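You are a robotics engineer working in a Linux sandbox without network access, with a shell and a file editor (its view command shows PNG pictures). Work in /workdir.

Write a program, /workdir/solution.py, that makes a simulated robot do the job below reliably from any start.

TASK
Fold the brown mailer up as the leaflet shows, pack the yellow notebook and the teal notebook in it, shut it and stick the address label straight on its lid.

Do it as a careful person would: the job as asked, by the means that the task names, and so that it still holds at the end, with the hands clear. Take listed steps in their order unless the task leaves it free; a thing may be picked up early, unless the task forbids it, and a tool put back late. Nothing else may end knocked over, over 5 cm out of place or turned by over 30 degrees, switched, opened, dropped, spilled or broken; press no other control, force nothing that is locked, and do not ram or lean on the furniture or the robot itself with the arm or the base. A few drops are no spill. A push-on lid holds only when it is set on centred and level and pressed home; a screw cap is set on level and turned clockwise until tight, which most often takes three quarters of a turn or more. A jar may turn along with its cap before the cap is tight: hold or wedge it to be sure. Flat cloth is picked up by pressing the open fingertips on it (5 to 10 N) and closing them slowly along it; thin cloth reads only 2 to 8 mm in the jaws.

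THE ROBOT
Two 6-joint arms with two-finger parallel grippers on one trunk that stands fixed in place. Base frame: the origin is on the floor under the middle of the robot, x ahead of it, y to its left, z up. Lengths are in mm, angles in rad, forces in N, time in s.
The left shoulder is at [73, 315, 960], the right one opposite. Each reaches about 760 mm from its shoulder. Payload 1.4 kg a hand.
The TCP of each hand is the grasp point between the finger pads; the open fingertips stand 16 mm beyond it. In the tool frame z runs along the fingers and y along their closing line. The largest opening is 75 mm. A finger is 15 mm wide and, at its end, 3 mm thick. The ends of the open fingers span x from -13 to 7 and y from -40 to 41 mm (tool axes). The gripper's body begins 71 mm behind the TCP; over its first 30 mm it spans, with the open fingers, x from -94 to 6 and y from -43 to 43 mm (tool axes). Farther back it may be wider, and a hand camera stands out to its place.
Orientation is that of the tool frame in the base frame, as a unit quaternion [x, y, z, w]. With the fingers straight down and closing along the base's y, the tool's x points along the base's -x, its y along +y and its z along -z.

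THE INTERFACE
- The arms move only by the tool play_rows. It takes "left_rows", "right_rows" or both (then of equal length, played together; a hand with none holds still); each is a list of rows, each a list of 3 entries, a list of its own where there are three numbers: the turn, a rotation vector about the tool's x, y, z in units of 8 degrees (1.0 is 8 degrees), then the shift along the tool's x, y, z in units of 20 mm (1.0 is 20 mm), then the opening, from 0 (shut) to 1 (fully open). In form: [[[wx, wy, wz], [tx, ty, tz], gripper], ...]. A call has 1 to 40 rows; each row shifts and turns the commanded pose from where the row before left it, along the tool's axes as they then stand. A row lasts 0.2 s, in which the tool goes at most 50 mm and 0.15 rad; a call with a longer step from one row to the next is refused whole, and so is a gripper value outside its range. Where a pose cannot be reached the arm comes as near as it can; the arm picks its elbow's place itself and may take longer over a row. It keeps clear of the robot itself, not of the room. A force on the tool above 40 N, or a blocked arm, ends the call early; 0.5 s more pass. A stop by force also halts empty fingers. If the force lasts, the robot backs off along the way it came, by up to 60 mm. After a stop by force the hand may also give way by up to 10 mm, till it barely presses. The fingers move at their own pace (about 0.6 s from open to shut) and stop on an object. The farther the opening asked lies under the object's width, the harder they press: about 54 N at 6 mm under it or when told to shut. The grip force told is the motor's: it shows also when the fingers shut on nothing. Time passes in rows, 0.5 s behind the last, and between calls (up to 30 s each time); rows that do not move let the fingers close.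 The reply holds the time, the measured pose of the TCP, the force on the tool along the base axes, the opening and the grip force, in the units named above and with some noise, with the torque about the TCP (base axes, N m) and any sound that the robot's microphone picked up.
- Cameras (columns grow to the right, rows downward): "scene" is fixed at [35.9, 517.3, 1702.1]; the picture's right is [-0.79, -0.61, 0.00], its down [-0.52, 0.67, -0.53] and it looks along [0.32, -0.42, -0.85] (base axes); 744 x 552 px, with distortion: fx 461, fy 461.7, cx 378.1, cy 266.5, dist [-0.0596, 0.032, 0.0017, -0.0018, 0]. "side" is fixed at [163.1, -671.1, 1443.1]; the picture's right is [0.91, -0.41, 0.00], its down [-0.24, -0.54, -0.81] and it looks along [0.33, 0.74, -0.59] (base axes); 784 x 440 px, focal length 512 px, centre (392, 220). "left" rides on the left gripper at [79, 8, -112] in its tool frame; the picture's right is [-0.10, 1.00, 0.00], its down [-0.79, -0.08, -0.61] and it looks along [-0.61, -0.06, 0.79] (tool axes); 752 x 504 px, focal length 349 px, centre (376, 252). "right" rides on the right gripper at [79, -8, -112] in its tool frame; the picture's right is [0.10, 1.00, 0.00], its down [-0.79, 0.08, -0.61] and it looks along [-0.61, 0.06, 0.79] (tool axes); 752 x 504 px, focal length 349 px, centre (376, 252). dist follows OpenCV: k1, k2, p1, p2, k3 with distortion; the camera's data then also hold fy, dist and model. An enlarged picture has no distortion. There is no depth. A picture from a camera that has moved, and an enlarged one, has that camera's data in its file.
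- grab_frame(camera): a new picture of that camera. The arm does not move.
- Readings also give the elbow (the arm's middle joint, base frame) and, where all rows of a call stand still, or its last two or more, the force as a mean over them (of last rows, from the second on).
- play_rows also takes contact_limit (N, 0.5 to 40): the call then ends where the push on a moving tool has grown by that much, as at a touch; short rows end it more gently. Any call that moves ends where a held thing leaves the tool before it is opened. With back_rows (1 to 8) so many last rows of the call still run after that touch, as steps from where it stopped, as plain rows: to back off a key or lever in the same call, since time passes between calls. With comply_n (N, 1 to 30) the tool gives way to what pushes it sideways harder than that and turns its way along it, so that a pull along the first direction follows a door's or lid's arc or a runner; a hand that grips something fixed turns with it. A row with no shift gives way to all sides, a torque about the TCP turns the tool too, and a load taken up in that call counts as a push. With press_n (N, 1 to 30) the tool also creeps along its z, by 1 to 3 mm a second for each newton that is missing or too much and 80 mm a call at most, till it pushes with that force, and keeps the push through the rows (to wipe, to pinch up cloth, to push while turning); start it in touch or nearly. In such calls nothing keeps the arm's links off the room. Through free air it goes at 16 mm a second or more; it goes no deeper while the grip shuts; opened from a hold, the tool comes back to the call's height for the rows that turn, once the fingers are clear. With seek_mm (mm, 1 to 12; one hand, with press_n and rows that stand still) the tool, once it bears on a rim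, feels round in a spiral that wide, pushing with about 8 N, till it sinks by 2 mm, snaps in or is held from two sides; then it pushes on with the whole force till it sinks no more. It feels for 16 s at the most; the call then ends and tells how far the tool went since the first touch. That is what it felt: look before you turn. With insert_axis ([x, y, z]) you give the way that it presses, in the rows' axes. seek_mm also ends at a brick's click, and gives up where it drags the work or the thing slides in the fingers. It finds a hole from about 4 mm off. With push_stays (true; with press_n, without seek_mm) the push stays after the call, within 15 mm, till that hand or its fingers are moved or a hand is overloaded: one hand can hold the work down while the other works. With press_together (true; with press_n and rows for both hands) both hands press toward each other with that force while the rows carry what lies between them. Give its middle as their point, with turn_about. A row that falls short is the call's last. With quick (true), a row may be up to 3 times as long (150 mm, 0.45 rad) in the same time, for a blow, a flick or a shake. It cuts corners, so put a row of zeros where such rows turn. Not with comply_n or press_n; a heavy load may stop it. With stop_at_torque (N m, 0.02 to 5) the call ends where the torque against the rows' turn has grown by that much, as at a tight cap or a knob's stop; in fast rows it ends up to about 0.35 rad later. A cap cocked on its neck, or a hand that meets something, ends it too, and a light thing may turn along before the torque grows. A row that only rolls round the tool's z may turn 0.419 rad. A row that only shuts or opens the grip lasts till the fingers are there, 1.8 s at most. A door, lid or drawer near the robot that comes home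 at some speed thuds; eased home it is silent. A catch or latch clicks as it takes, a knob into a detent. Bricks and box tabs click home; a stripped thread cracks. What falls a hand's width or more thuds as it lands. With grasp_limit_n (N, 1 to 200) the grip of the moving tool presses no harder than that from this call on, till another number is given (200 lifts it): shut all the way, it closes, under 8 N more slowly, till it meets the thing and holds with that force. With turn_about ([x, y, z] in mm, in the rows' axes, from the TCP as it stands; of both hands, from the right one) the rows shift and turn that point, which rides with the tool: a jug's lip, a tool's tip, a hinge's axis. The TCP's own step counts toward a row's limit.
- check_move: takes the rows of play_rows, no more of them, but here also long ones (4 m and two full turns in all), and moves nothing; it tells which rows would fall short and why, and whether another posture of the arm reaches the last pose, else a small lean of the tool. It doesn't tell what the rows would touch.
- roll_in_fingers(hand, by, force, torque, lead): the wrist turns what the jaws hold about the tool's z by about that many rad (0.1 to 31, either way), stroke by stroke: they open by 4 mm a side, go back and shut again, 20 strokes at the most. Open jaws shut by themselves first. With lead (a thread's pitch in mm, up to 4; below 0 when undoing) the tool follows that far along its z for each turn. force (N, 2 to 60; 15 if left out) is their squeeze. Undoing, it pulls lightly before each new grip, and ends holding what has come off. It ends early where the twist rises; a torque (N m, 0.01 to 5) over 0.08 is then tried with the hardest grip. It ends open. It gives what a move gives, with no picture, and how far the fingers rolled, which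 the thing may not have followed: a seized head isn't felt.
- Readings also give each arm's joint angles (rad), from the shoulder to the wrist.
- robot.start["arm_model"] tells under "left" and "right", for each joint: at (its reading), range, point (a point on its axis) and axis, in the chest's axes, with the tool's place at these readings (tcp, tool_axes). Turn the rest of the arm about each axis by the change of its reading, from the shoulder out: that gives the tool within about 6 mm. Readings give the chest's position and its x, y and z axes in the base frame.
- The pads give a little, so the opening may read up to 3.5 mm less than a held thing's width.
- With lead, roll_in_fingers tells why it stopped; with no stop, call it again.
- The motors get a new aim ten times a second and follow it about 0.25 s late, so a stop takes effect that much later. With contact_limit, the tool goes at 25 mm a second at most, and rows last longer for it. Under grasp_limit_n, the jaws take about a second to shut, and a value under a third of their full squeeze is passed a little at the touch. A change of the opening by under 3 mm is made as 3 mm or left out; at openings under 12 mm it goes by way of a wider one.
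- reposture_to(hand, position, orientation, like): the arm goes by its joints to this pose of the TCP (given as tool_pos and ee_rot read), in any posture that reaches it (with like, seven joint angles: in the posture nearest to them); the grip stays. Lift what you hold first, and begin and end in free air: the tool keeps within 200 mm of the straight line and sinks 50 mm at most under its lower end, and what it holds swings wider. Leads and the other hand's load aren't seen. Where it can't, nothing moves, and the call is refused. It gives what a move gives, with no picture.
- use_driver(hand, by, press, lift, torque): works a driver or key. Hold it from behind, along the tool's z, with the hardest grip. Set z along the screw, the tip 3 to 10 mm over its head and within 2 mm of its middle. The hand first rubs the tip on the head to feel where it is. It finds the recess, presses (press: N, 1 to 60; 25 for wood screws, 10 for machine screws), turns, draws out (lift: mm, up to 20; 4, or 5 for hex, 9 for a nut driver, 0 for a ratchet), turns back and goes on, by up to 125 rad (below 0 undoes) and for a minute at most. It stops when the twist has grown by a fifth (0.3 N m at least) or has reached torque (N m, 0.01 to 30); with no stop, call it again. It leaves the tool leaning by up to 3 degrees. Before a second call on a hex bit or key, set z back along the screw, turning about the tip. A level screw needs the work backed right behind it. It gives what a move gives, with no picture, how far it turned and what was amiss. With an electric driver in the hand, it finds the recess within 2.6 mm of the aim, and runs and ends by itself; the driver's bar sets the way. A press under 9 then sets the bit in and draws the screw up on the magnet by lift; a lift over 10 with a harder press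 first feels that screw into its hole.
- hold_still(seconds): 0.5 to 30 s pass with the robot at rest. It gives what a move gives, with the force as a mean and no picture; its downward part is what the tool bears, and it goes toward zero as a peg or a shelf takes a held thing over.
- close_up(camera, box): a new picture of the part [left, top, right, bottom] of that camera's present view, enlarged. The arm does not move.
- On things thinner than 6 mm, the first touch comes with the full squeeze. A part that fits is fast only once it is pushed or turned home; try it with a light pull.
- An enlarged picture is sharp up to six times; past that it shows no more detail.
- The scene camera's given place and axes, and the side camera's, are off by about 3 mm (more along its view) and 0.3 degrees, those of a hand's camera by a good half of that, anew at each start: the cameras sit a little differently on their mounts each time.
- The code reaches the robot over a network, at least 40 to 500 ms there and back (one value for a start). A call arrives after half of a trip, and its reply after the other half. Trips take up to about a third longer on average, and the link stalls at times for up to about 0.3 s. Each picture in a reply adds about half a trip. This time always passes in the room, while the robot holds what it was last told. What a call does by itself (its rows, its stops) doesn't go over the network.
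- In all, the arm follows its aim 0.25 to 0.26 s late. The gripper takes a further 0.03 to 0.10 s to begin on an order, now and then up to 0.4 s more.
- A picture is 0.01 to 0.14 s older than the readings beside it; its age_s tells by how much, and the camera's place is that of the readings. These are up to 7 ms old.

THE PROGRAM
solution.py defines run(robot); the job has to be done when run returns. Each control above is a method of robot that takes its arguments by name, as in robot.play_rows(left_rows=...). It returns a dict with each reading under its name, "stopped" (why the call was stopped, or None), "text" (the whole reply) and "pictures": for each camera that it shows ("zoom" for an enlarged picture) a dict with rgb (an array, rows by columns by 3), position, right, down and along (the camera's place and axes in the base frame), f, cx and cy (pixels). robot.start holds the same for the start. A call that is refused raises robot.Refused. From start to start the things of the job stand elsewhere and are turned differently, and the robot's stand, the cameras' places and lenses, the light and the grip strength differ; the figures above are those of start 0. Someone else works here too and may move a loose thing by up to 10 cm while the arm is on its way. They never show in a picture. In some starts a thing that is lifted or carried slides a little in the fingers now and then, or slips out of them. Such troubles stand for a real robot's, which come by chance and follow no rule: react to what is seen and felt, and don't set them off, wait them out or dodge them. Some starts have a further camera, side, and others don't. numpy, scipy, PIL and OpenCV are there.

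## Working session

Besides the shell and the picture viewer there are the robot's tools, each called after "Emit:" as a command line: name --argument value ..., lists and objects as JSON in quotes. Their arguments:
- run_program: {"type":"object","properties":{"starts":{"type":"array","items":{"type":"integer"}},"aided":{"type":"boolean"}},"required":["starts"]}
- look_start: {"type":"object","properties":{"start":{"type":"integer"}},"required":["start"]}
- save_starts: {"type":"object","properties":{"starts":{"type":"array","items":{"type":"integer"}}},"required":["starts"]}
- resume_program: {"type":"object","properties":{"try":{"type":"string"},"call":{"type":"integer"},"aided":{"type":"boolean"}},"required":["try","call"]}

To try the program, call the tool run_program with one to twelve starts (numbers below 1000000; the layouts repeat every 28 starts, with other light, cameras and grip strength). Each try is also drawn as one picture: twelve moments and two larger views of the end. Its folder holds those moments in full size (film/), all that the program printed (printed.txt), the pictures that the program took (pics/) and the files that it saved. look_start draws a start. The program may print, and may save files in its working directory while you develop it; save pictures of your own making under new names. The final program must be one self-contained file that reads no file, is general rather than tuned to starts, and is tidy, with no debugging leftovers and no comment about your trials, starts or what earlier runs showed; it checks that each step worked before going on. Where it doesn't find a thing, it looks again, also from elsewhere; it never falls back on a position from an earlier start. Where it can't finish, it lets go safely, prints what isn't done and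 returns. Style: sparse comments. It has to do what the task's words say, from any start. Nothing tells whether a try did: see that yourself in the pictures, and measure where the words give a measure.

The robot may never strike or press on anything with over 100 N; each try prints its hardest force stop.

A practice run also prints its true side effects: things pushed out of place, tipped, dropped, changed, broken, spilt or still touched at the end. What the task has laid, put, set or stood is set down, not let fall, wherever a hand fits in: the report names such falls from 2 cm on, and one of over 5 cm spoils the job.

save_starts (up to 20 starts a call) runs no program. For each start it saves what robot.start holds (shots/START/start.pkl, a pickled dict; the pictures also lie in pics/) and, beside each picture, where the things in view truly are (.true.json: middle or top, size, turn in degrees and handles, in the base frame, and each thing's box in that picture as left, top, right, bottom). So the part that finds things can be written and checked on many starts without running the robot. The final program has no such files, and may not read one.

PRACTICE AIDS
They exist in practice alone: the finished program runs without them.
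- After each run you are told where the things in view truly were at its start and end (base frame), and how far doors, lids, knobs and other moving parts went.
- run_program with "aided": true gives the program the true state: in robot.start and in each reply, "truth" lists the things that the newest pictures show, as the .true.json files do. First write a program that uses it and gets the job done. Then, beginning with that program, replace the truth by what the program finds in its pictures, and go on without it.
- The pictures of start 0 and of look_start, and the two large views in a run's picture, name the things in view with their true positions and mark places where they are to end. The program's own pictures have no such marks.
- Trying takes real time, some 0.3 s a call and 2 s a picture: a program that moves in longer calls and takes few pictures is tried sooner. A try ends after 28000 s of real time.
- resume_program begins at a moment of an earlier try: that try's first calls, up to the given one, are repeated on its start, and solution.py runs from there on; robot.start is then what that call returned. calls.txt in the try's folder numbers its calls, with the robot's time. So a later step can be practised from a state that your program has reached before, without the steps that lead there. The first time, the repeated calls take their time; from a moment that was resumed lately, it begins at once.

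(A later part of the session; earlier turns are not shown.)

```bash
cd /workdir && cat bench.py
```

```text
BOOK = block((-73, 73), (-4, 4), (-47, 47))
HOLDER = block((-60, 60), (-52, 52), (-1.5, 32))
FEEDER = [block((-60, 60), (-9, 99), (-1.5, 73.5)), block((-50, 50), (-19, -9), (63.5, 73.5))]
LABEL = block((-30, 30), (-42.5, 42.5), (-1, 1))
SLOTS = {'teal': np.array([0, -28, 53.5]), 'yellow': np.array([0, 28, 53.5])}
FRONT, BACK, SIDE = pose(rot(Z * np.pi), -62.5 * Y), pose(None, 62.5 * Y), pose(rot(-Z * np.pi / 2), 98.2 * X)
NOBODY = ([], [])


def at(R, p, tip=TIP):
    """The tool pose with orientation R that has a point of the tool at p."""
    return pose(R, np.asarray(p, float) - R @ np.asarray(tip, float))


def up(height):
    return pose(None, height * Z)


def tool(toward, lean, camera):
    """Fingers leaning from straight down toward a bearing, the camera at another bearing (degrees)."""
    a, t, c = np.radians([toward, lean, camera])
    return rot(t * np.array([np.sin(a), -np.cos(a), 0])) @ aim(-Z, [np.cos(c), np.sin(c), 0])


def standing(R, p, opening=0.0):
    """Like at, with the lowest point of the fingers at the height of p."""
    T = at(R, p)
    return up(p[2] - lowest([(f, T @ pose(None, [0, s * 37.5 * opening, 0])) for s in (1, -1) for f in FINGERS[s]])) @ T


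def station(frame, T, opening=0.0, push=0 * Z):
    """A tool pose with its opening and push, given in a frame that may be a mirror image."""
    return frame @ T @ np.diag([1, np.sign(np.linalg.det(frame)), 1, 1]), opening, frame[:3, :3] @ push


def radial(angle):
    """Along a flap folded by an angle about the x axis, and square to it in the way it folds."""
    c, s = np.cos(np.radians(angle)), np.sin(np.radians(angle))
    return np.array([0, c, s]), np.array([0, -s, c])


class Routes:
    """The cheapest ways along which the mailer can slide, on a grid of x, y and yaw."""
    NEXT = np.stack(np.mgrid[-1:2, -1:2, -1:2], -1)
    LENGTHS = np.linalg.norm(NEXT * [15, 15, 26], axis=-1)

    def __init__(self, angles, things, rim, depth, x):
        self.grid = np.stack(np.meshgrid(x + np.arange(-90, 181, 15), np.arange(-345, 346, 15), np.arange(0, 360, 10), indexing='ij'), -1)
        self.outline = np.vstack([apply(T, CUT[name][0]) for name, T in panel_poses(np.eye(4), angles).items()])[::4]
        self.rim, free = rim, np.zeros((400, 250), np.uint8)
        free[:, 30:int(depth / 4)] = 1
        for parts in things:
            cv2.fillConvexPoly(free, cv2.convexHull(np.int32(corners(parts)[:, :2] / 4 + [0, 200])), 0)
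        self.room = 4 * (cv2.distanceTransform(free, cv2.DIST_L2, 5) - cv2.distanceTransform(1 - free, cv2.DIST_L2, 5))
        self.tolls = np.array([self.toll(row) for row in self.grid])
        self.tolls[[0, -1]] = self.tolls[:, [0, -1]] = 1e4

    def toll(self, places):
        """What it costs to come near other things or the table's edge."""
        P = (places[..., :1] + 1j * places[..., 1:2]) + np.exp(1j * np.radians(places[..., 2:])) * (self.outline[:, 0] + 1j * self.outline[:, 1])
        room = self.room[np.clip(P.imag / 4 + 200, 0, 399).astype(int), np.clip(P.real / 4, 0, 249).astype(int)].min(-1)
        overhang = self.rim + 68 - np.minimum(P.real.mean(-1) + 15, places[..., 0])
        return (np.maximum(35 - room, 0) / 6) ** 2 + 20 * np.maximum(5 - room, 0) + (np.maximum(overhang, 0) / 4) ** 2

    def spread(self, place):
        self.costs = np.full(self.tolls.shape, 1e7)
        self.costs.flat[np.linalg.norm(apart(self.grid, place), axis=-1).argmin()] = 0
        for _ in range(60):
            self.costs = np.minimum(self.costs, self.tolls + grey_erosion(self.costs, structure=-self.LENGTHS, mode='wrap'))

    def way_to(self, cell):
        """The poses that lead to a cell, without the start."""
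        way = []
        while self.costs[cell] > 0:
            way.insert(0, placed(self.grid[cell]))
            cells = (cell + self.NEXT.reshape(-1, 3)) % self.costs.shape
            cell = tuple(cells[np.argmin(self.costs[tuple(cells.T)] + np.where(self.LENGTHS > 0, self.LENGTHS, 1e7).ravel())])
        return way


def placed(place):
    return flat_pose(*place[:2], np.radians(place[2]))


def apart(places, place):
    d = places - np.asarray(place, float)
    d[..., 2] = np.degrees(wrap(np.radians(d[..., 2])))
    return d


class Bench:
    """Knows where things stand, and slides the mailer to where the hands have room."""
    FINE = np.r_[0.7, 0.7, 0.5, [1.5] * (len(NAMES) - 1)]

    def __init__(self, robot):
        self.rig = Mover(robot)
        self.eyes = Eyes(self.rig)
        self.B, self.angles, self.loose, self.locked = None, dict.fromkeys(NAMES[1:], 0.0), {}, []
        self.holder, self.feeder, self.waiting = None, None, list(SLOTS)
        self.depth, self.wary = 630.0, False

    def survey(self):
        rig, eyes = self.rig, self.eyes
        self.B, views = eyes.calibrate()
        self.update()
        views += [eyes.shoot(c) for c in eyes.offsets]
        for hand in HANDS:
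            views.append(eyes.scan(hand))
            rig.park(hand)
        self.find_holder(views)
        self.find_feeder(views)
        self.depth = max(self.depth, corners(rig.things['mailer'])[:, 0].max() + 10)
        rig.floor, rig.rim = TABLE, table_edge(views)
        rig.depth = max(self.depth + 25, self.holder[0, 3] + 125, self.feeder[0, 3] + 60)

    def find(self, what, marks, T, views=(), normal=Z):
        """Looks at a thing from new places until two pictures agree on where it is; T is where it was last seen."""
        yaws, fresh = np.arange(0, 360, 6) if T is None else np.degrees(yaw_of(T)) + np.arange(-48, 49, 6), []
        T = locate(views, marks, yaws)[1] if T is None else T
        for attempt in range(8):
            hand = HANDS[attempt % 2 if attempt in (3, 4) else int(T[1, 3] < 0)]
            self.rig.park(other(hand))
            fresh.append(self.eyes.scan(hand, views) if attempt in (3, 4) else self.eyes.regard(hand, T, marks, fresh, normal))
            if attempt:
                T = polish(fresh, marks, locate([*views, *fresh], marks, yaws)[1], (2, 1))[1]
                self.found(what, T, [likeness([v], marks, T) for v in fresh])  #DEV
                if likeness(fresh[-2:], marks, T) > 0.9:
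                    return T
        raise Stuck(f'the {what} is not in sight')

    def find_holder(self, views=()):
        marks = [mark for colour in self.waiting for mark in book_marks(colour, SLOTS[colour][1])]
        self.holder = self.find('notebook holder', marks, self.holder, views, unit(Y + Z))
        self.stock()

    def stock(self, without=None):
        self.rig.things['holder'] = [(HOLDER, self.holder)] + [(BOOK, self.holder @ pose(None, SLOTS[c])) for c in self.waiting if c != without]

    def find_feeder(self, views=()):
        self.feeder = self.find('label', FEEDER_MARKS, self.feeder, views)
        self.rig.things['feeder'] = [(part, self.feeder) for part in FEEDER]

    def update(self):
        coming = {name: middle for name, (_, middle, _) in self.loose.items()}
        self.rig.things['mailer'] = card_solids(self.B, self.angles) + (card_solids(self.B, {**self.angles, **coming}) if coming else [])

    def expect(self, **outcomes):
        """Notes the lowest, likeliest and highest angle at which creases will rest after the coming move."""
        self.loose.update(outcomes)
        self.update()

    def tracker(self, views, B, shift, ranges):
        fast = [name + tag for tag in self.locked for name in ('fear', 'bear', 'outer', 'top', 'inner')]
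        covered = [name for name in fast if 'ear' in name] + ['wingL', 'wingR', 'tuck'] * (self.angles['lid'] > 60)
        sigma = [0.3 if name in fast + covered else np.ptp(ranges[name]) / 2 if name in ranges else 3 for name in NAMES[1:]]
        return Tracker(views, Tracker.pack(B, self.angles), np.r_[shift, shift, shift / 2, sigma], covered)

    def track(self, views, shift, ranges):
        """The best fit to some views, with its quality; a poor one is tried again from a rough search."""
        fits = []
        for widened in range(3):
            B = self.B
            if widened:
                B = locate(views, mailer_marks(self.angles), np.degrees(yaw_of(B)) + np.arange(-44, 45, 4), B[:2, 3], 140)[1]
            if widened == 2:
                ranges = {name: (-30, 130) for name in NAMES[1:] if name[-1] not in self.locked or 'wing' in name}
            tracker = self.tracker(views, B, shift, ranges)
            fits.append((tracker.search(ranges) - 0.04 * widened, tracker))
            if max(quality for quality, _ in fits) > (0.72, 0.55, 0)[widened]:
                break
        return max(fits, key=lambda fit: fit[0])

    def look(self, hands=HANDS, shift=6.0):
        """Measures the mailer; each picture is taken from where it tells the most."""
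        eyes, ranges = self.eyes, {name: (low, high) for name, (low, _, high) in self.loose.items()}
        self.angles.update({name: middle for name, (_, middle, _) in self.loose.items()})
        tracker, views = self.tracker([], self.B, shift, ranges), []
        middle = corners(card_solids(self.B, self.angles)).mean(0)
        wanted = [0, 1, 2] + [NAMES.index(name) + 2 for name in ranges]
        worth = lambda view: -0.5 * np.log(tracker.foresee(view)[1] + self.FINE ** 2) @ np.where(np.isin(np.arange(len(self.FINE)), wanted), 1, 0.3)
        for attempt in range(5):
            views = views[-2:] + [eyes.peek(hands, middle, worth, views)]
            if not attempt:
                count, camera = max([(0, '')] + [(tracker.foresee(eyes.preview(c))[0], c) for c in eyes.offsets])
                views += [eyes.shoot(camera, middle, 280)] if count > 50 else []
            quality, fit = self.track(views, shift, ranges)
            sure = np.all(np.diag(fit.spread)[wanted] < 6 * self.FINE[wanted] ** 2) and len(views) > 1
            self.looked(quality, fit, views, sure)  #DEV
            if quality > (0.6 if attempt < 3 else 0.45) and (sure or attempt):
                self.B, angles = fit.unpack(fit.state)
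                self.angles.update(angles)
                self.loose = {}
                return self.update()
            tracker = fit if quality > 0.6 else tracker
        raise Stuck('the mailer is not in sight')

    def approach(self, hand, T, opening):
        """Goes to a pose near the mailer, and makes sure that it has not been moved meanwhile."""
        self.rig.travel(hand, T, opening, rest=2)
        if self.wary and not self.loose:
            self.wary, tracker = False, self.tracker([self.eyes.shoot(hand)], self.B, 2.0, {})
            tracker.fit((5, 4, 3))
            self.glanced(tracker)  #DEV
            if tracker.found.sum() < 0.4 * (tracker.sought.sum() - 30):
                raise Stuck('the mailer has been moved')

    def put(self, hand, T, opening, force):
        self.approach(hand, up(30) @ T, opening)
        self.rig.go(hand, (up(4) @ T, opening, 0 * Z), (T, opening, -force * Z), step=10)

    def lift(self, hand, height=60):
        T = self.rig[hand].true()
        self.rig.go(hand, (T, None, 0 * Z), up(height) @ T, step=15)

    def frame(self, side):
        return self.B @ np.diag([side, 1., 1, 1])

    def settle(self, *options):
        """Slides the mailer until the hands have room. Each option is (y, yaw, stations): the place liked best, and
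        the (hands, station) that must be possible for the mailer as it stands. Returns the number of the one reached."""
        rig, x, before, known = self.rig, max(400, self.rig.rim + 72), inv(self.B), {}
        routes = Routes(self.angles, [rig.things['holder'], rig.things['feeder']], rig.rim, self.depth, x)

        def dislike(k, places):
            return 2 * routes.toll(places) + np.abs(apart(places, [x, *options[k][:2]])) @ [1 / 3, 1 / 8, 1 / 1.5]

        def cramp(k, place):
            if (k, *place) not in known:
                D = placed(place) @ before
                rooms = [max(rig.clearance(h, (D @ T, opening, D[:3, :3] @ push), NOBODY, [], 16) for h in hands) for hands, (T, opening, push) in options[k][2]]
                known[(k, *place)] = sum((16 - room) ** 2 / 4 for room in rooms)
            return known[(k, *place)]

        dislikes = np.array([[dislike(k, row) for row in routes.grid] for k in range(len(options))])
        for _ in range(12):
            here = Tracker.pack(self.B, self.angles)[:3]
            stay, option = min((dislike(k, here) + cramp(k, here), k) for k in range(len(options)))
            routes.spread(here)
            costs, best, goal = dislikes + 0.04 * routes.costs, stay - 10, None
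            for i in np.argsort(costs, axis=None)[:400]:
                k, *cell = np.unravel_index(i, costs.shape)
                if costs.flat[i] >= best:
                    break
                cost = costs.flat[i] + cramp(k, routes.grid[tuple(cell)])
                if cost < best:
                    best, goal = cost, tuple(cell)
            print('settle', here, round(stay), '->', goal and routes.grid[goal], round(best), len(known))  #DEV
            if goal is None:
                break
            way = routes.way_to(goal) or [placed(routes.grid[goal])]
            self.carry(way) if self.angles['front'] > 70 and self.angles['lid'] < 30 else self.drag(way[:5][-1])
        return option

    def drag(self, goal):
        """Slides the mailer toward a pose with two fingertips on it; it follows them only in part."""
        rig, options, force = self.rig, [], 10
        way = [blend(self.B, goal, s) for s in np.linspace(0, 1.25, 6)]
        height = 49.5 if self.angles['lid'] > 60 else 1.5
        for hand in HANDS:
            for x, y, camera in np.ndindex(3, 6 if self.angles['back'] < 3 else 2, 12):
                T = standing(tool(0, 0, 30 * camera), [40 * x - 40, 40 * y - 20, height], 1.0)
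                slack = np.minimum.accumulate([min(rig[hand].slack(B @ T), ((B @ T)[0, 3] - rig.rim - 30) / 100) for B in way])
                n = int(np.sum(slack >= 0.1))
                if n > 1:
                    options.append((n + min(slack[n - 1], 0.4) - np.hypot(40 * x - 40, 40 * y - 60) / 400, n, hand, T))
        for _, n, hand, T in sorted(options, key=lambda option: -option[0]):
            moments = [((B @ T, 1, -force * Z), NOBODY, card_solids(B, self.angles, ['floor']) if self.angles['back'] > 60 > self.angles['lid'] else []) for B in way[:n]]
            if all(rig.clearance(hand, *moment) > 6 for moment in moments):
                break
        else:
            raise Stuck('no hand reaches the mailer')
        rig.park(other(hand))
        self.put(hand, self.B @ T, 1, force)
        stations = []
        for A, B in zip(way, way[1:n]):
            move, turn = (B @ T - A @ T)[:3, 3], 37 * abs(wrap(yaw_of(B) - yaw_of(A)))
            stations.append((B @ T, 1, force * (0.45 * move / np.hypot(np.linalg.norm(move), turn) - Z)))
        rig.go(hand, *stations, step=14, turn=0.1, rest=2)
        self.note('dragged', hand)  #DEV
        self.B = blend(self.B, way[n - 1], 0.72)
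        self.update()
        self.lift(hand, 35)
        self.look([hand], 15)

    def carry(self, way):
        """Takes the mailer by its front wall and slides it along as much of a way as one grip allows."""
        rig, angle = self.rig, self.angles['front']
        way = [self.B] + [way[i] for i in np.unique(np.round(np.linspace(-1, len(way) - 1, 6)[1:]).clip(0).astype(int))]
        grip = lambda x, slant, camera, lean: FRONT @ at(rot(X * np.radians(angle - 90 + lean)) @ tool(0, slant, 180 * (camera > 0)), x * X + 24 * radial(angle + lean)[0])
        for n in range(len(way), 1, -1):
            moments = [(B, rise, card_solids(B, self.angles, ['front'])) for B, rise in [(way[n - 1], 38), (way[0], 38)] + [(B, 0) for B in way[:n]]]
            with contextlib.suppress(Stuck):
                hand, found = rig.either(lambda *x: [((up(rise) @ B @ grip(*x), 0.3, 0 * Z), card) for B, rise, card in moments], [0, 0, 0, 12], [55, 25, 50, 10])
                break
        else:
            raise Stuck('no hand reaches the front wall')
        T = grip(*found)
        self.approach(hand, up(38) @ self.B @ T, 0.5)
        rig.go(hand, self.B @ T)
        rig.jaws(hand, 0, grasp_limit_n=20)
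        self.note('gripped', hand)  #DEV
        rig.go(hand, *[B @ T for B in way[1:n]], step=18, rest=2)
        self.B = way[n - 1]
        self.update()
        rig.jaws(hand, 0.5, grasp_limit_n=200)
        rig.go(hand, up(38) @ self.B @ T)
        self.look([hand])
```

```bash
cd /workdir && cat fold.py
```

```text
def bearing(angle, inward, forward):
    along, square = radial(angle)
    return forward * square - inward * along


def pusher(angle, length, depth, lean, camera=0, x=0.0, slant=0.0, width=0.0):
    """The leading finger behind a flap that is folded about the x axis, reaching in under its edge by depth."""
    along, square = radial(angle)
    gape = np.radians(max(0, 83 - lean - angle))
    p = x * X + (length - depth * np.cos(gape)) * along - (1.5 + depth * np.sin(gape)) * square
    R = rot(-X * np.radians(lean)) @ tool(180, slant, camera)
    T = at(R, p, [0, -(2.5 + width / 2) * np.sign(R[1, 1]), 16])
    return up(max(0, -1.5 - lowest([(FINGERS[s][0], T) for s in (1, -1)]))) @ T


def against(name, P, T):
    """T moved square to a panel at P until the shut fingers touch its outer face."""
    points = apply(inv(P) @ T, np.vstack([TIP] + [f.points for s in (1, -1) for f in FINGERS[s][:2]]))
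    near = CARD[name].distance(points * [1, 1, 0]) < 0
    return pose(None, P[:3, 2] * (-1.5 - points[near | (np.arange(len(points)) == 0), 2].max())) @ T


class Folder(Bench):
    """Folds the walls. Moves are laid out for side 1; for side -1 they are mirrored."""
    # Where the holding hand presses: x, y, bearing of its lean, lean, bearing of its camera; their leeway; its push.
    HOLDS = {'back': ([10, -32, 100, 46, 10], [30, 5, 25, 10, 30], [0, 2, -21]),
             'front': ([50, 10, 200, 22, 0], [35, 20, 90, 20, 80], [0, -4.5, -24]),
             'side': ([-50, -20, 35, 25, 305], [20, 20, 50, 12, 45], [2.5, 0, -18]),
             'lid': ([-42, -10, 55, 34, 290], [15, 15, 35, 14, 45], [2.5, 1, -13])}
    EARS = {'bear': [135, 28, 212, 0.1], 'fear': [130, 22, 208, 0.3]}

    def press(self, side, kind, spot=None):
        x, y, *turn = self.HOLDS[kind][0] if spot is None else spot
        return station(self.frame(side), standing(tool(*turn), [x, y, 15.5 if kind == 'lid' else 1.5]), 0, np.array(self.HOLDS[kind][2]))

    def hold(self, hand, way, best, spread, mates):
        """Presses shut fingers down at way(numbers), clear of the other arm's coming postures and of the card that goes with each."""
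        found = way(self.rig.choose(hand, lambda *x: [(way(x), *mate) for mate in mates], best, spread))
        self.put(hand, found[0], 0, -found[2][2])
        self.rig.go(hand, found)

    def hold_down(self, hand, side, kind, mates):
        self.hold(hand, lambda spot: self.press(side, kind, spot), *self.HOLDS[kind][:2], mates)

    def card(self, *skip, **angles):
        """The card to keep clear of; the upright lid may be pushed back a little."""
        return card_solids(self.B, {**self.angles, 'back': min(self.angles['back'], 78), **angles}, skip)

    def seen_from(self, side):
        swap = str.maketrans('LR', 'RL') if side < 0 else {}
        return {name.translate(swap): angle for name, angle in self.angles.items()}

    def edge(self, frame, panel, point):
        """Angle and distance of a point of a panel, seen from the crease of a frame."""
        p = apply(inv(frame) @ panel_poses(self.B, self.angles)[panel], point)
        return np.degrees(np.arctan2(p[2], p[1])), np.hypot(*p[1:])

    def touch(self, side, name, point, R, force=0, rise=0, **angles):
        """The station at which shut fingers push on the outer face of a panel."""
        P = panel_poses(np.eye(4), {**self.seen_from(side), **angles})[name]
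        T = against(name, P, at(R, apply(P, [*point, -1.5])))
        return station(self.frame(side), up(rise) @ T, 0, force * P[:3, 2])

    def sweep(self, hand, frame, way, angle, end, force, most, step=16):
        """Pushes a flap round its crease, harder as the finger lags; way(angle, force) is the station there."""
        arm = self.rig[hand]
        for _ in range(int((end - angle) / step) + 5):
            target = min(angle + step, end)
            self.rig.go(hand, way(target, force), step=8)
            goal, tip = (apply(inv(frame) @ T, TIP) for T in (arm.goal, arm.bent()))
            lag = np.degrees(wrap(np.arctan2(goal[2], goal[1]) - np.arctan2(tip[2], tip[1])))
            self.note(f'sweep {target:.0f} lag {lag:.0f} rho {np.hypot(*tip[1:]):.0f}/{np.hypot(*goal[1:]):.0f} R {force:.1f}')  #DEV
            angle, force = target - lag, np.clip(force + 0.002 * lag * np.hypot(*goal[1:]), 0, most)
            if target == end and lag < 3:
                break

    def pry_way(self, frame, length, x, slant=0.0):
        """Stations at which the pad of an open finger bears on the cut edge of a flap."""
        def way(angle, force=0, inward=0, away=0 * Z):
            along, square = radial(angle)
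            T = at(rot(-X * np.radians(8)) @ tool(180, slant, 0), x * X + length * along - 1.5 * square + away, TIP - 37.5 * Y)
            return station(frame, T, 1, bearing(angle, inward, force))
        return way

    def pry(self, hand, side, way, tops, force):
        """Lifts a flat flap by friction: a little, so that the pad can get below its edge, then far enough to leave a set."""
        rig = self.rig
        rig.travel(hand, way(0, 0, 0, [0, 8, 25])[0], 1)
        rig[hand].tip = TIP - 37.5 * side * Y
        for top in tops:
            rig.go(hand, way(0, 0, 0, [0, 8, 4]), way(0, -5, 0, [0, 8, 0]), step=7, rest=1)
            rig.go(hand, way(0, -4, 3, [0, 8, 0]), *[way(0, -4, 7.5)] * 2, way(0, -4, 6.5), way(0, 0, 6.5), step=5, rest=1)
            arc = np.linspace(0, top, int(top / 6) + 1)[1:]
            rig.go(hand, *[way(angle, force * min(1, angle / 15), np.interp(angle, [16, 28], [6.5, 3.5])) for angle in arc], step=10, rest=8)
            self.note('pried', hand)  #DEV
            rig.go(hand, way(0.4 * top, 0, 2), way(0.4 * top), way(0.4 * top, 0, 0, [0, 12, 0]), step=14)
        rig.go(hand, way(0.4 * top, 0, 0, [0, 12, 30]), step=14)
        rig[hand].tip = TIP

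    def pinch_way(self, side, x, tilt, width=60, force=22, inward=0):
        T = at(tool(-90, tilt, 0), [x, 0.5 * width - 77, 1.5], TIP - width / 2 * Y)
        return station(self.frame(side), T, width / 75, inward * Y - force * Z)

    def back_way(self, side, length=212.5, first=10):
        def way(angle, force, inward=0, away=0 * Z):
            T = pusher(angle, length, np.interp(angle, [60, 85, 105, 130], [first, 40, 75, 174]), np.interp(angle, [0, 30, 90], [10, 20, 35]), 0, 20)
            return station(self.frame(side) @ BACK, pose(None, away) @ T, 0, bearing(angle, inward, force))
        return way

    def front_way(self, side, depth=10):
        def way(angle, force, away=0 * Z):
            T = pusher(angle, 48, np.interp(angle, [60, 90], [depth, 10]), np.interp(angle, [20, 140], [18, 30]), 180, 40, -10)
            return station(self.frame(side) @ FRONT, pose(None, away) @ T, 0, bearing(angle, 0 if np.any(away) else np.interp(angle, [25, 60], [5, 0]), force))
        return way

    def lay_crosswise(self):
        """Lays the mailer with its lid toward one arm and its front toward the other; returns the side that this makes."""
        options = []
        for side in (1, -1):
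            near, far, back, front = [HANDS[side < 0]], [HANDS[side > 0]], self.back_way(side), self.front_way(side)
            stations = [(far, self.pry_way(self.frame(side) @ BACK, 212.5, 20)(0)), (far, back(50, 2)), (far, back(105, 2)), (far, back(155, 10)),
                        (near, self.press(side, 'back')), (near, front(20, 5)), (near, front(150, 7)), (far, self.press(side, 'front')),
                        (HANDS, self.pinch_way(side, 40, 28))]
            options.append((105 * side, 90 + 80 * side, stations))
        return (1, -1)[self.settle(*options)]

    def pry_front(self):
        """One finger stands on the floor while the other squeezes the wall's edge and tips it up."""
        rig, side = self.rig, self.lay_crosswise()
        card = self.card('floor', 'front', 'outerL', 'outerR', 'fearL', 'fearR') if self.angles['back'] > 30 else []
        hand, (x, top) = rig.either(lambda x, top: [(self.pinch_way(side, x, tilt), card) for tilt in (0, top)], [50, 28], [28, 4])
        way = lambda *rest: self.pinch_way(side, x, *rest)
        self.approach(hand, up(25) @ way(-3, 75)[0], 1)
        self.expect(front=(-3, 20, 45))
        rig[hand].tip = TIP - 22 * side * Y
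        rig.go(hand, (up(4) @ way(-3, 75)[0], 1, 0 * Z), way(-3, 75, 22, 4), step=10)
        rig.jaws(hand, 0.7, grasp_limit_n=19)
        rig[hand].tip = TIP - 45 * side * Y
        T, _, push = way(top, 66, 21, 4)
        rig.go(hand, (T, 0.7, push), turn=0.065)
        self.note(f"pried {rig.reply[hand + '_grasp_force']}", hand)  #DEV
        rig.go(hand, way(top, 75, 0), up(18) @ way(top, 75)[0], up(50) @ way(-3, 75)[0], grasp_limit_n=200)
        rig[hand].tip = TIP

    def fold_back(self):
        """Sweeps the lid up and over, and holds the back wall bent past upright, since it springs back."""
        rig, side = self.rig, self.lay_crosswise()
        hand, way = HANDS[side > 0], self.back_way(side)
        rig.park(other(hand))
        rig.travel(hand, way(self.angles['back'], 0, 0, [0, 20, 110])[0], 1)
        mates = [(rig.bodies(hand, way(angle, force)), self.card('floor', back=min(angle, 143))) for angle, force in ((155, 10), (110, 2))]
        self.hold_down(other(hand), side, 'back', mates)
        for attempt in range(5):
            frame = self.frame(side) @ BACK
            start, length = self.edge(frame, 'tuck', [0, 275, 0])
            if start > 3:
                break
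            if attempt == 4:
                raise Stuck('the lid does not come up')
            self.expect(back=(-3, 6, 20), lid=(-4, 3, 15))
            self.pry(hand, side, self.pry_way(frame, 212.5, 20), (10, 36), 1.3)
            self.look([hand])
        way = self.back_way(side, length, np.clip(length * np.sin(np.radians(start)) - 3, 4, 18))
        rig.travel(hand, way(start, 0, 0, [0, 18, 30])[0], 0)
        self.expect(back=(0, 86, 100), lid=(-8, 5, 70), bearL=(-45, -10, 10), bearR=(-45, -10, 10))
        rig.go(hand, way(start, 0, 0, [0, 18, 0]), way(start, 0), step=10)
        self.note('under', hand, other(hand))  #DEV
        self.sweep(hand, frame, way, start, 105, 1.3, 2.4, step=20)
        rig.go(hand, *[way(angle, force, 0.7 * force) for angle, force in ((110, 1.9), (117, 2.6), (124, 3.8), (130, 5.5))], step=10, rest=1)
        self.sweep(hand, frame, way, 130, 155, 6, 12, step=12)
        rig.wait(10)
        self.note('over', hand, other(hand))  #DEV
        rig.go(hand, way(130, 3), *[way(angle, 0) for angle in (118, 105, 90)], way(90, 0, 0, [0, 30, 60]), step=16)
        self.lift(other(hand))

    def fold_front(self):
        if self.angles['front'] < 10:
            return self.pry_front()
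        rig, side = self.rig, self.lay_crosswise()
        hand, start = HANDS[side < 0], self.angles['front']
        way = self.front_way(side, np.clip(48 * np.sin(np.radians(start)) - 3, 4, 12))
        rig.park(other(hand))
        rig.travel(hand, way(start, 0, [0, 40, 70])[0], 0)
        mates = [(rig.bodies(hand, way(angle, 7)), self.card('floor', 'outerL', 'outerR', front=angle)) for angle in (150, 20, 50, 90, 130)]
        self.hold_down(other(hand), side, 'front', mates)
        rig.travel(hand, way(start, 0, [0, 12, 20])[0], 0)
        self.expect(front=(0, 86, 100), fearL=(-45, -10, 10), fearR=(-45, -10, 10))
        rig.go(hand, way(start, 0, [0, 12, 0]), way(start, 0), step=5)
        self.note('touch', hand, other(hand))  #DEV
        self.sweep(hand, self.frame(side) @ FRONT, way, start, 155, 5, 12)
        rig.wait(8)
        self.note('over', hand, other(hand))  #DEV
        rig.go(hand, way(130, 3), way(105, 0), way(82, 0), way(82, 0, [0, 15, 40]), step=15)
        self.lift(other(hand))

    def ear_way(self, side, name, toward, lean, camera, turn):
        sign = 1 if name == 'bear' else -1
        return lambda angle, *push: self.touch(side, name + 'R', (135, 86 * sign), tool(toward, lean, camera - sign * turn * angle), *push, **{name + 'R': angle})

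    def flap_way(self, side, first=10):
        def way(angle, force, away=0 * Z):
            width = np.interp(angle, [50, 90], [0, 52])
            lean, slant = np.interp(angle, [10, 40, 90, 160], [14, 20, 20, 0]), np.interp(angle, [10, 70], [12, 33])
            T = pusher(angle, 101, np.interp(angle, [50, 90], [first, 15]), lean, 0, np.interp(angle, [10, 80], [30, 4]), slant, width)
            return station(self.frame(side) @ SIDE, pose(None, away) @ T, width / 75, bearing(angle, 0, force))
        return way

    def roll_way(self, side, angle, force, outward=0, away=0 * Z):
        T = pusher(angle, 53, np.interp(angle, [90, 180], [13, 16]), np.interp(angle, [90, 160], [20, 0]), 0, 4, 33, 52)
        return station(self.frame(side) @ SIDE @ up(48), pose(None, away) @ T, 52 / 75, bearing(angle, outward, force))

    def wipe_way(self, side, height, force=0, inner=None, tilt=0.0):
        inner, outer = inner or np.interp(height, [30, 52], [-26, -35]), np.interp(height, [36, 45], [3, 15]) + 0.6 * tilt
        T = at(rot(X * np.radians(tilt)) @ tool(180, 33, 0), [4, (inner + outer) / 2, height])
        return station(self.frame(side) @ SIDE, T, (outer - inner) / 75, -force * Z - np.interp(height, [25, 45], [0, 1]) * Y)

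    def fold_side(self, side):
        """Turns a side's ears in, raises its wall and rolls it over them, while the other hand holds the floor."""
        rig, hand, tag = self.rig, HANDS[side > 0], 'LR'[side > 0]
        rolling = lambda: [self.roll_way(side, 185, 5), self.wipe_way(side, 12, 5), self.roll_way(side, 120, 5)]
        stations = [self.pry_way(self.frame(side) @ SIDE, 101, 40, 8)(0, -4, 6.5, [0, 8, 0]), self.flap_way(side)(20, 2, [0, 15, 0]), *rolling()[:2]]
        stations += [self.ear_way(side, name, *best)(angle, 1.5) for name, best in self.EARS.items() for angle in (-20, 148)]
        self.settle((15 * side, -90, [([hand], s) for s in stations] + [([other(hand)], self.press(side, 'side'))]))
        rig.clear()
        mate, ears = rig.bodies(other(hand), self.press(side, 'side')), {}
        for name, best in self.EARS.items():
            card = self.card(name + tag, 'floor', back=self.angles['back'])
            make = lambda *x: [(self.ear_way(side, name, *x)(angle, 1.5), mate, card) for angle in (148, self.angles[name + tag] - 20, 40, 100)]
            if self.angles['outer' + tag] < 30:
                ears[name] = rig.choose(hand, make, best, [25, 9, 16, 0.2])
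        stations = rolling() + [self.ear_way(side, name, *x)(angle, 1.5) for name, x in ears.items() for angle in (148, 90)]
        card = self.card('floor', back=self.angles['back']) + ([] if self.locked else self.card('floor', back=92, lid=self.angles['lid'] + 8))
        self.hold_down(other(hand), side, 'side', [(rig.bodies(hand, s), card) for s in stations])
        for attempt in range(5):
            low = [name for name in ears if self.angles[name + tag] < 75]
            if low and attempt > 2:
                raise Stuck('an ear does not stay in')
            for name in low:
                self.fold_ear(hand, name + tag, self.ear_way(side, name, *ears[name]))
            if not low:
                if self.locked or not ears or min(self.angles['front'], self.angles['back']) > 84 - attempt / 2:
                    break
                self.straighten(side)
            self.look([hand])
        self.raise_side(side)
        self.lock_side(side)
        self.lift(other(hand), 70)

    def fold_ear(self, hand, name, way):
        rig, behind = self.rig, self.angles[name] - 20
        rig.travel(hand, way(behind, 0, 45)[0], 0)
        wall = PANELS[name][0]
        self.expect(**{name: (-30, 85, 115), wall: tuple(self.angles[wall] + np.array([-12, -3, 5]))})
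        rig.go(hand, way(behind), *[way(angle, 1.1) for angle in np.linspace(behind + 20, 145, 10)], step=9, rest=1)
        rig.wait(5)
        self.note('ear', hand)  #DEV
        rig.go(hand, way(125, 0.5), way(100, 0), way(100, 0, 55), step=15)

    def straighten(self, side):
        """Pushes the long walls upright, so that their ears don't stand in the way of the side wall."""
        rig, hand, now = self.rig, HANDS[side > 0], self.angles
        mate = rig.bodies(other(hand))
        for wall, name, point, before, after, force in (
                ('front', 'front', (62, -99), dict(front=now['front'] - 16), dict(front=91), 3.5),
                ('back', 'tuck', (55, 262), dict(back=now['back'] - 5), dict(back=92, lid=now['lid'] + 8), 0.8)):
            if now[wall] > 86:
                continue
            way = lambda R, *push, **angles: self.touch(side, name, point, R, *push, **angles)
            moments = ((0, 30, before), (force, 0, after), (0, 0, before))
            make = lambda *x: [(way(tool(*x), *push, **angles), mate, card_solids(self.B, {**now, **angles}, [name])) for *push, angles in moments]
            R = tool(*rig.choose(hand, make, [90, 20, 240], [70, 20, 80]))
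            rig.travel(hand, way(R, 0, 30, **before)[0], 0)
            self.expect(**{wall: (now[wall] - 5, 87, 95)})
            rig.go(hand, way(R, **before), way(R, force, **after), step=7, rest=4)
            self.note('straight', hand)  #DEV
            rig.go(hand, way(R, **before), way(R, 0, 30, **before), step=10)

    def raise_side(self, side):
        rig, hand, tag = self.rig, HANDS[side > 0], 'LR'[side > 0]
        for attempt in range(5):
            frame = self.frame(side) @ SIDE
            start, _ = self.edge(frame, 'inner' + tag, [199.2 * side, 0, 0])
            if start > 5:
                break
            if attempt == 4:
                raise Stuck('a side flap does not come up')
            self.expect(**{'outer' + tag: (-3, 10, 28)})
            self.pry(hand, side, self.pry_way(frame, 101, 40, 8), (14, 38), 1.7)
            self.look([hand])
        outcome = {'outer' + tag: (0, 89, 95), 'top' + tag: (0, 80, 100), 'inner' + tag: (0, 95, 115)}
        if self.angles['top' + tag] + self.angles['inner' + tag] > 45:  # a flap that is already curled is met lower down
            rig.travel(hand, *self.roll_way(side, 165, 0, 0, [0, 100, 25])[:2])
            self.expect(**outcome)
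            rig.go(hand, self.roll_way(side, 165, 0, 0, [0, 100, -4]), self.roll_way(side, 165, 1, 2, [0, 30, -4]), step=8)
        else:
            way = self.flap_way(side, np.clip(101 * np.sin(np.radians(start)) - 3, 4, 15))
            rig.travel(hand, *way(start, 0, [0, 15, 30])[:2])
            self.expect(**outcome)
            rig.go(hand, way(start, 0, [0, 15, 0]), way(start, 0), step=10)
            self.note('under', hand, other(hand))  #DEV
            self.sweep(hand, frame, way, start, 90, 1.8, 4, step=20)
            rig.go(hand, *[self.roll_way(side, *moment) for moment in ((90, 2), (120, 2.7), (150, 3))], step=7)
        rig.go(hand, self.roll_way(side, 170, 3, -0.5), self.roll_way(side, 180, 3, -1), step=7, rest=1)
        self.note('rolled', hand)  #DEV

    def lock_side(self, side):
        """Wipes the inner wall down, and pinches and tilts the double wall until its tabs click."""
        rig, hand, tag, clicks = self.rig, HANDS[side > 0], 'LR'[side > 0], self.rig.clicks
        rig.go(hand, *[self.wipe_way(side, height, 3) for height in (52, 44, 34, 22, 12)], self.wipe_way(side, 12, 1), step=6, rest=1)
        self.note('wiped', hand)  #DEV
        rig.jaws(hand, 0, grasp_limit_n=25)
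        for tilt, force in ((0, 0), (0, -3), (6, 0), (12, 5), (12, 12), (17, 3), (20, 10)):
            rig.go(hand, (self.wipe_way(side, 12, 0, -9, tilt)[0], 0, -force * Z), rest=3)
            self.note(f'tilt {tilt} {force}', hand)  #DEV
            if rig.clicks > clicks and tilt >= 12:
                break
        rig.go(hand, (self.wipe_way(side, 12, 0, -9)[0], 0, 0 * Z))
        rig.jaws(hand, 0.5, grasp_limit_n=200)
        ridge = lambda height, force=0: station(self.frame(side) @ SIDE, standing(tool(180, 33, 0), [4, -3.4, height]), 0, -force * Z)
        rig.go(hand, ridge(62)[0], step=14)
        rig.jaws(hand, 0)
        rig.go(hand, ridge(50), ridge(49.5, 14), rest=8)
        self.note('ridge', hand)  #DEV
        rig.go(hand, ridge(50), ridge(100), step=15)
        if rig.clicks > clicks:
            self.locked.append(tag)
            self.loose = {}
            self.angles.update({name + tag: angle for name, angle in dict(fear=89.5, bear=89.5, outer=89.4, top=86.5, inner=92.7).items()})
            self.expect(front=(80, 89, 95), back=(80, 89, 95))
```

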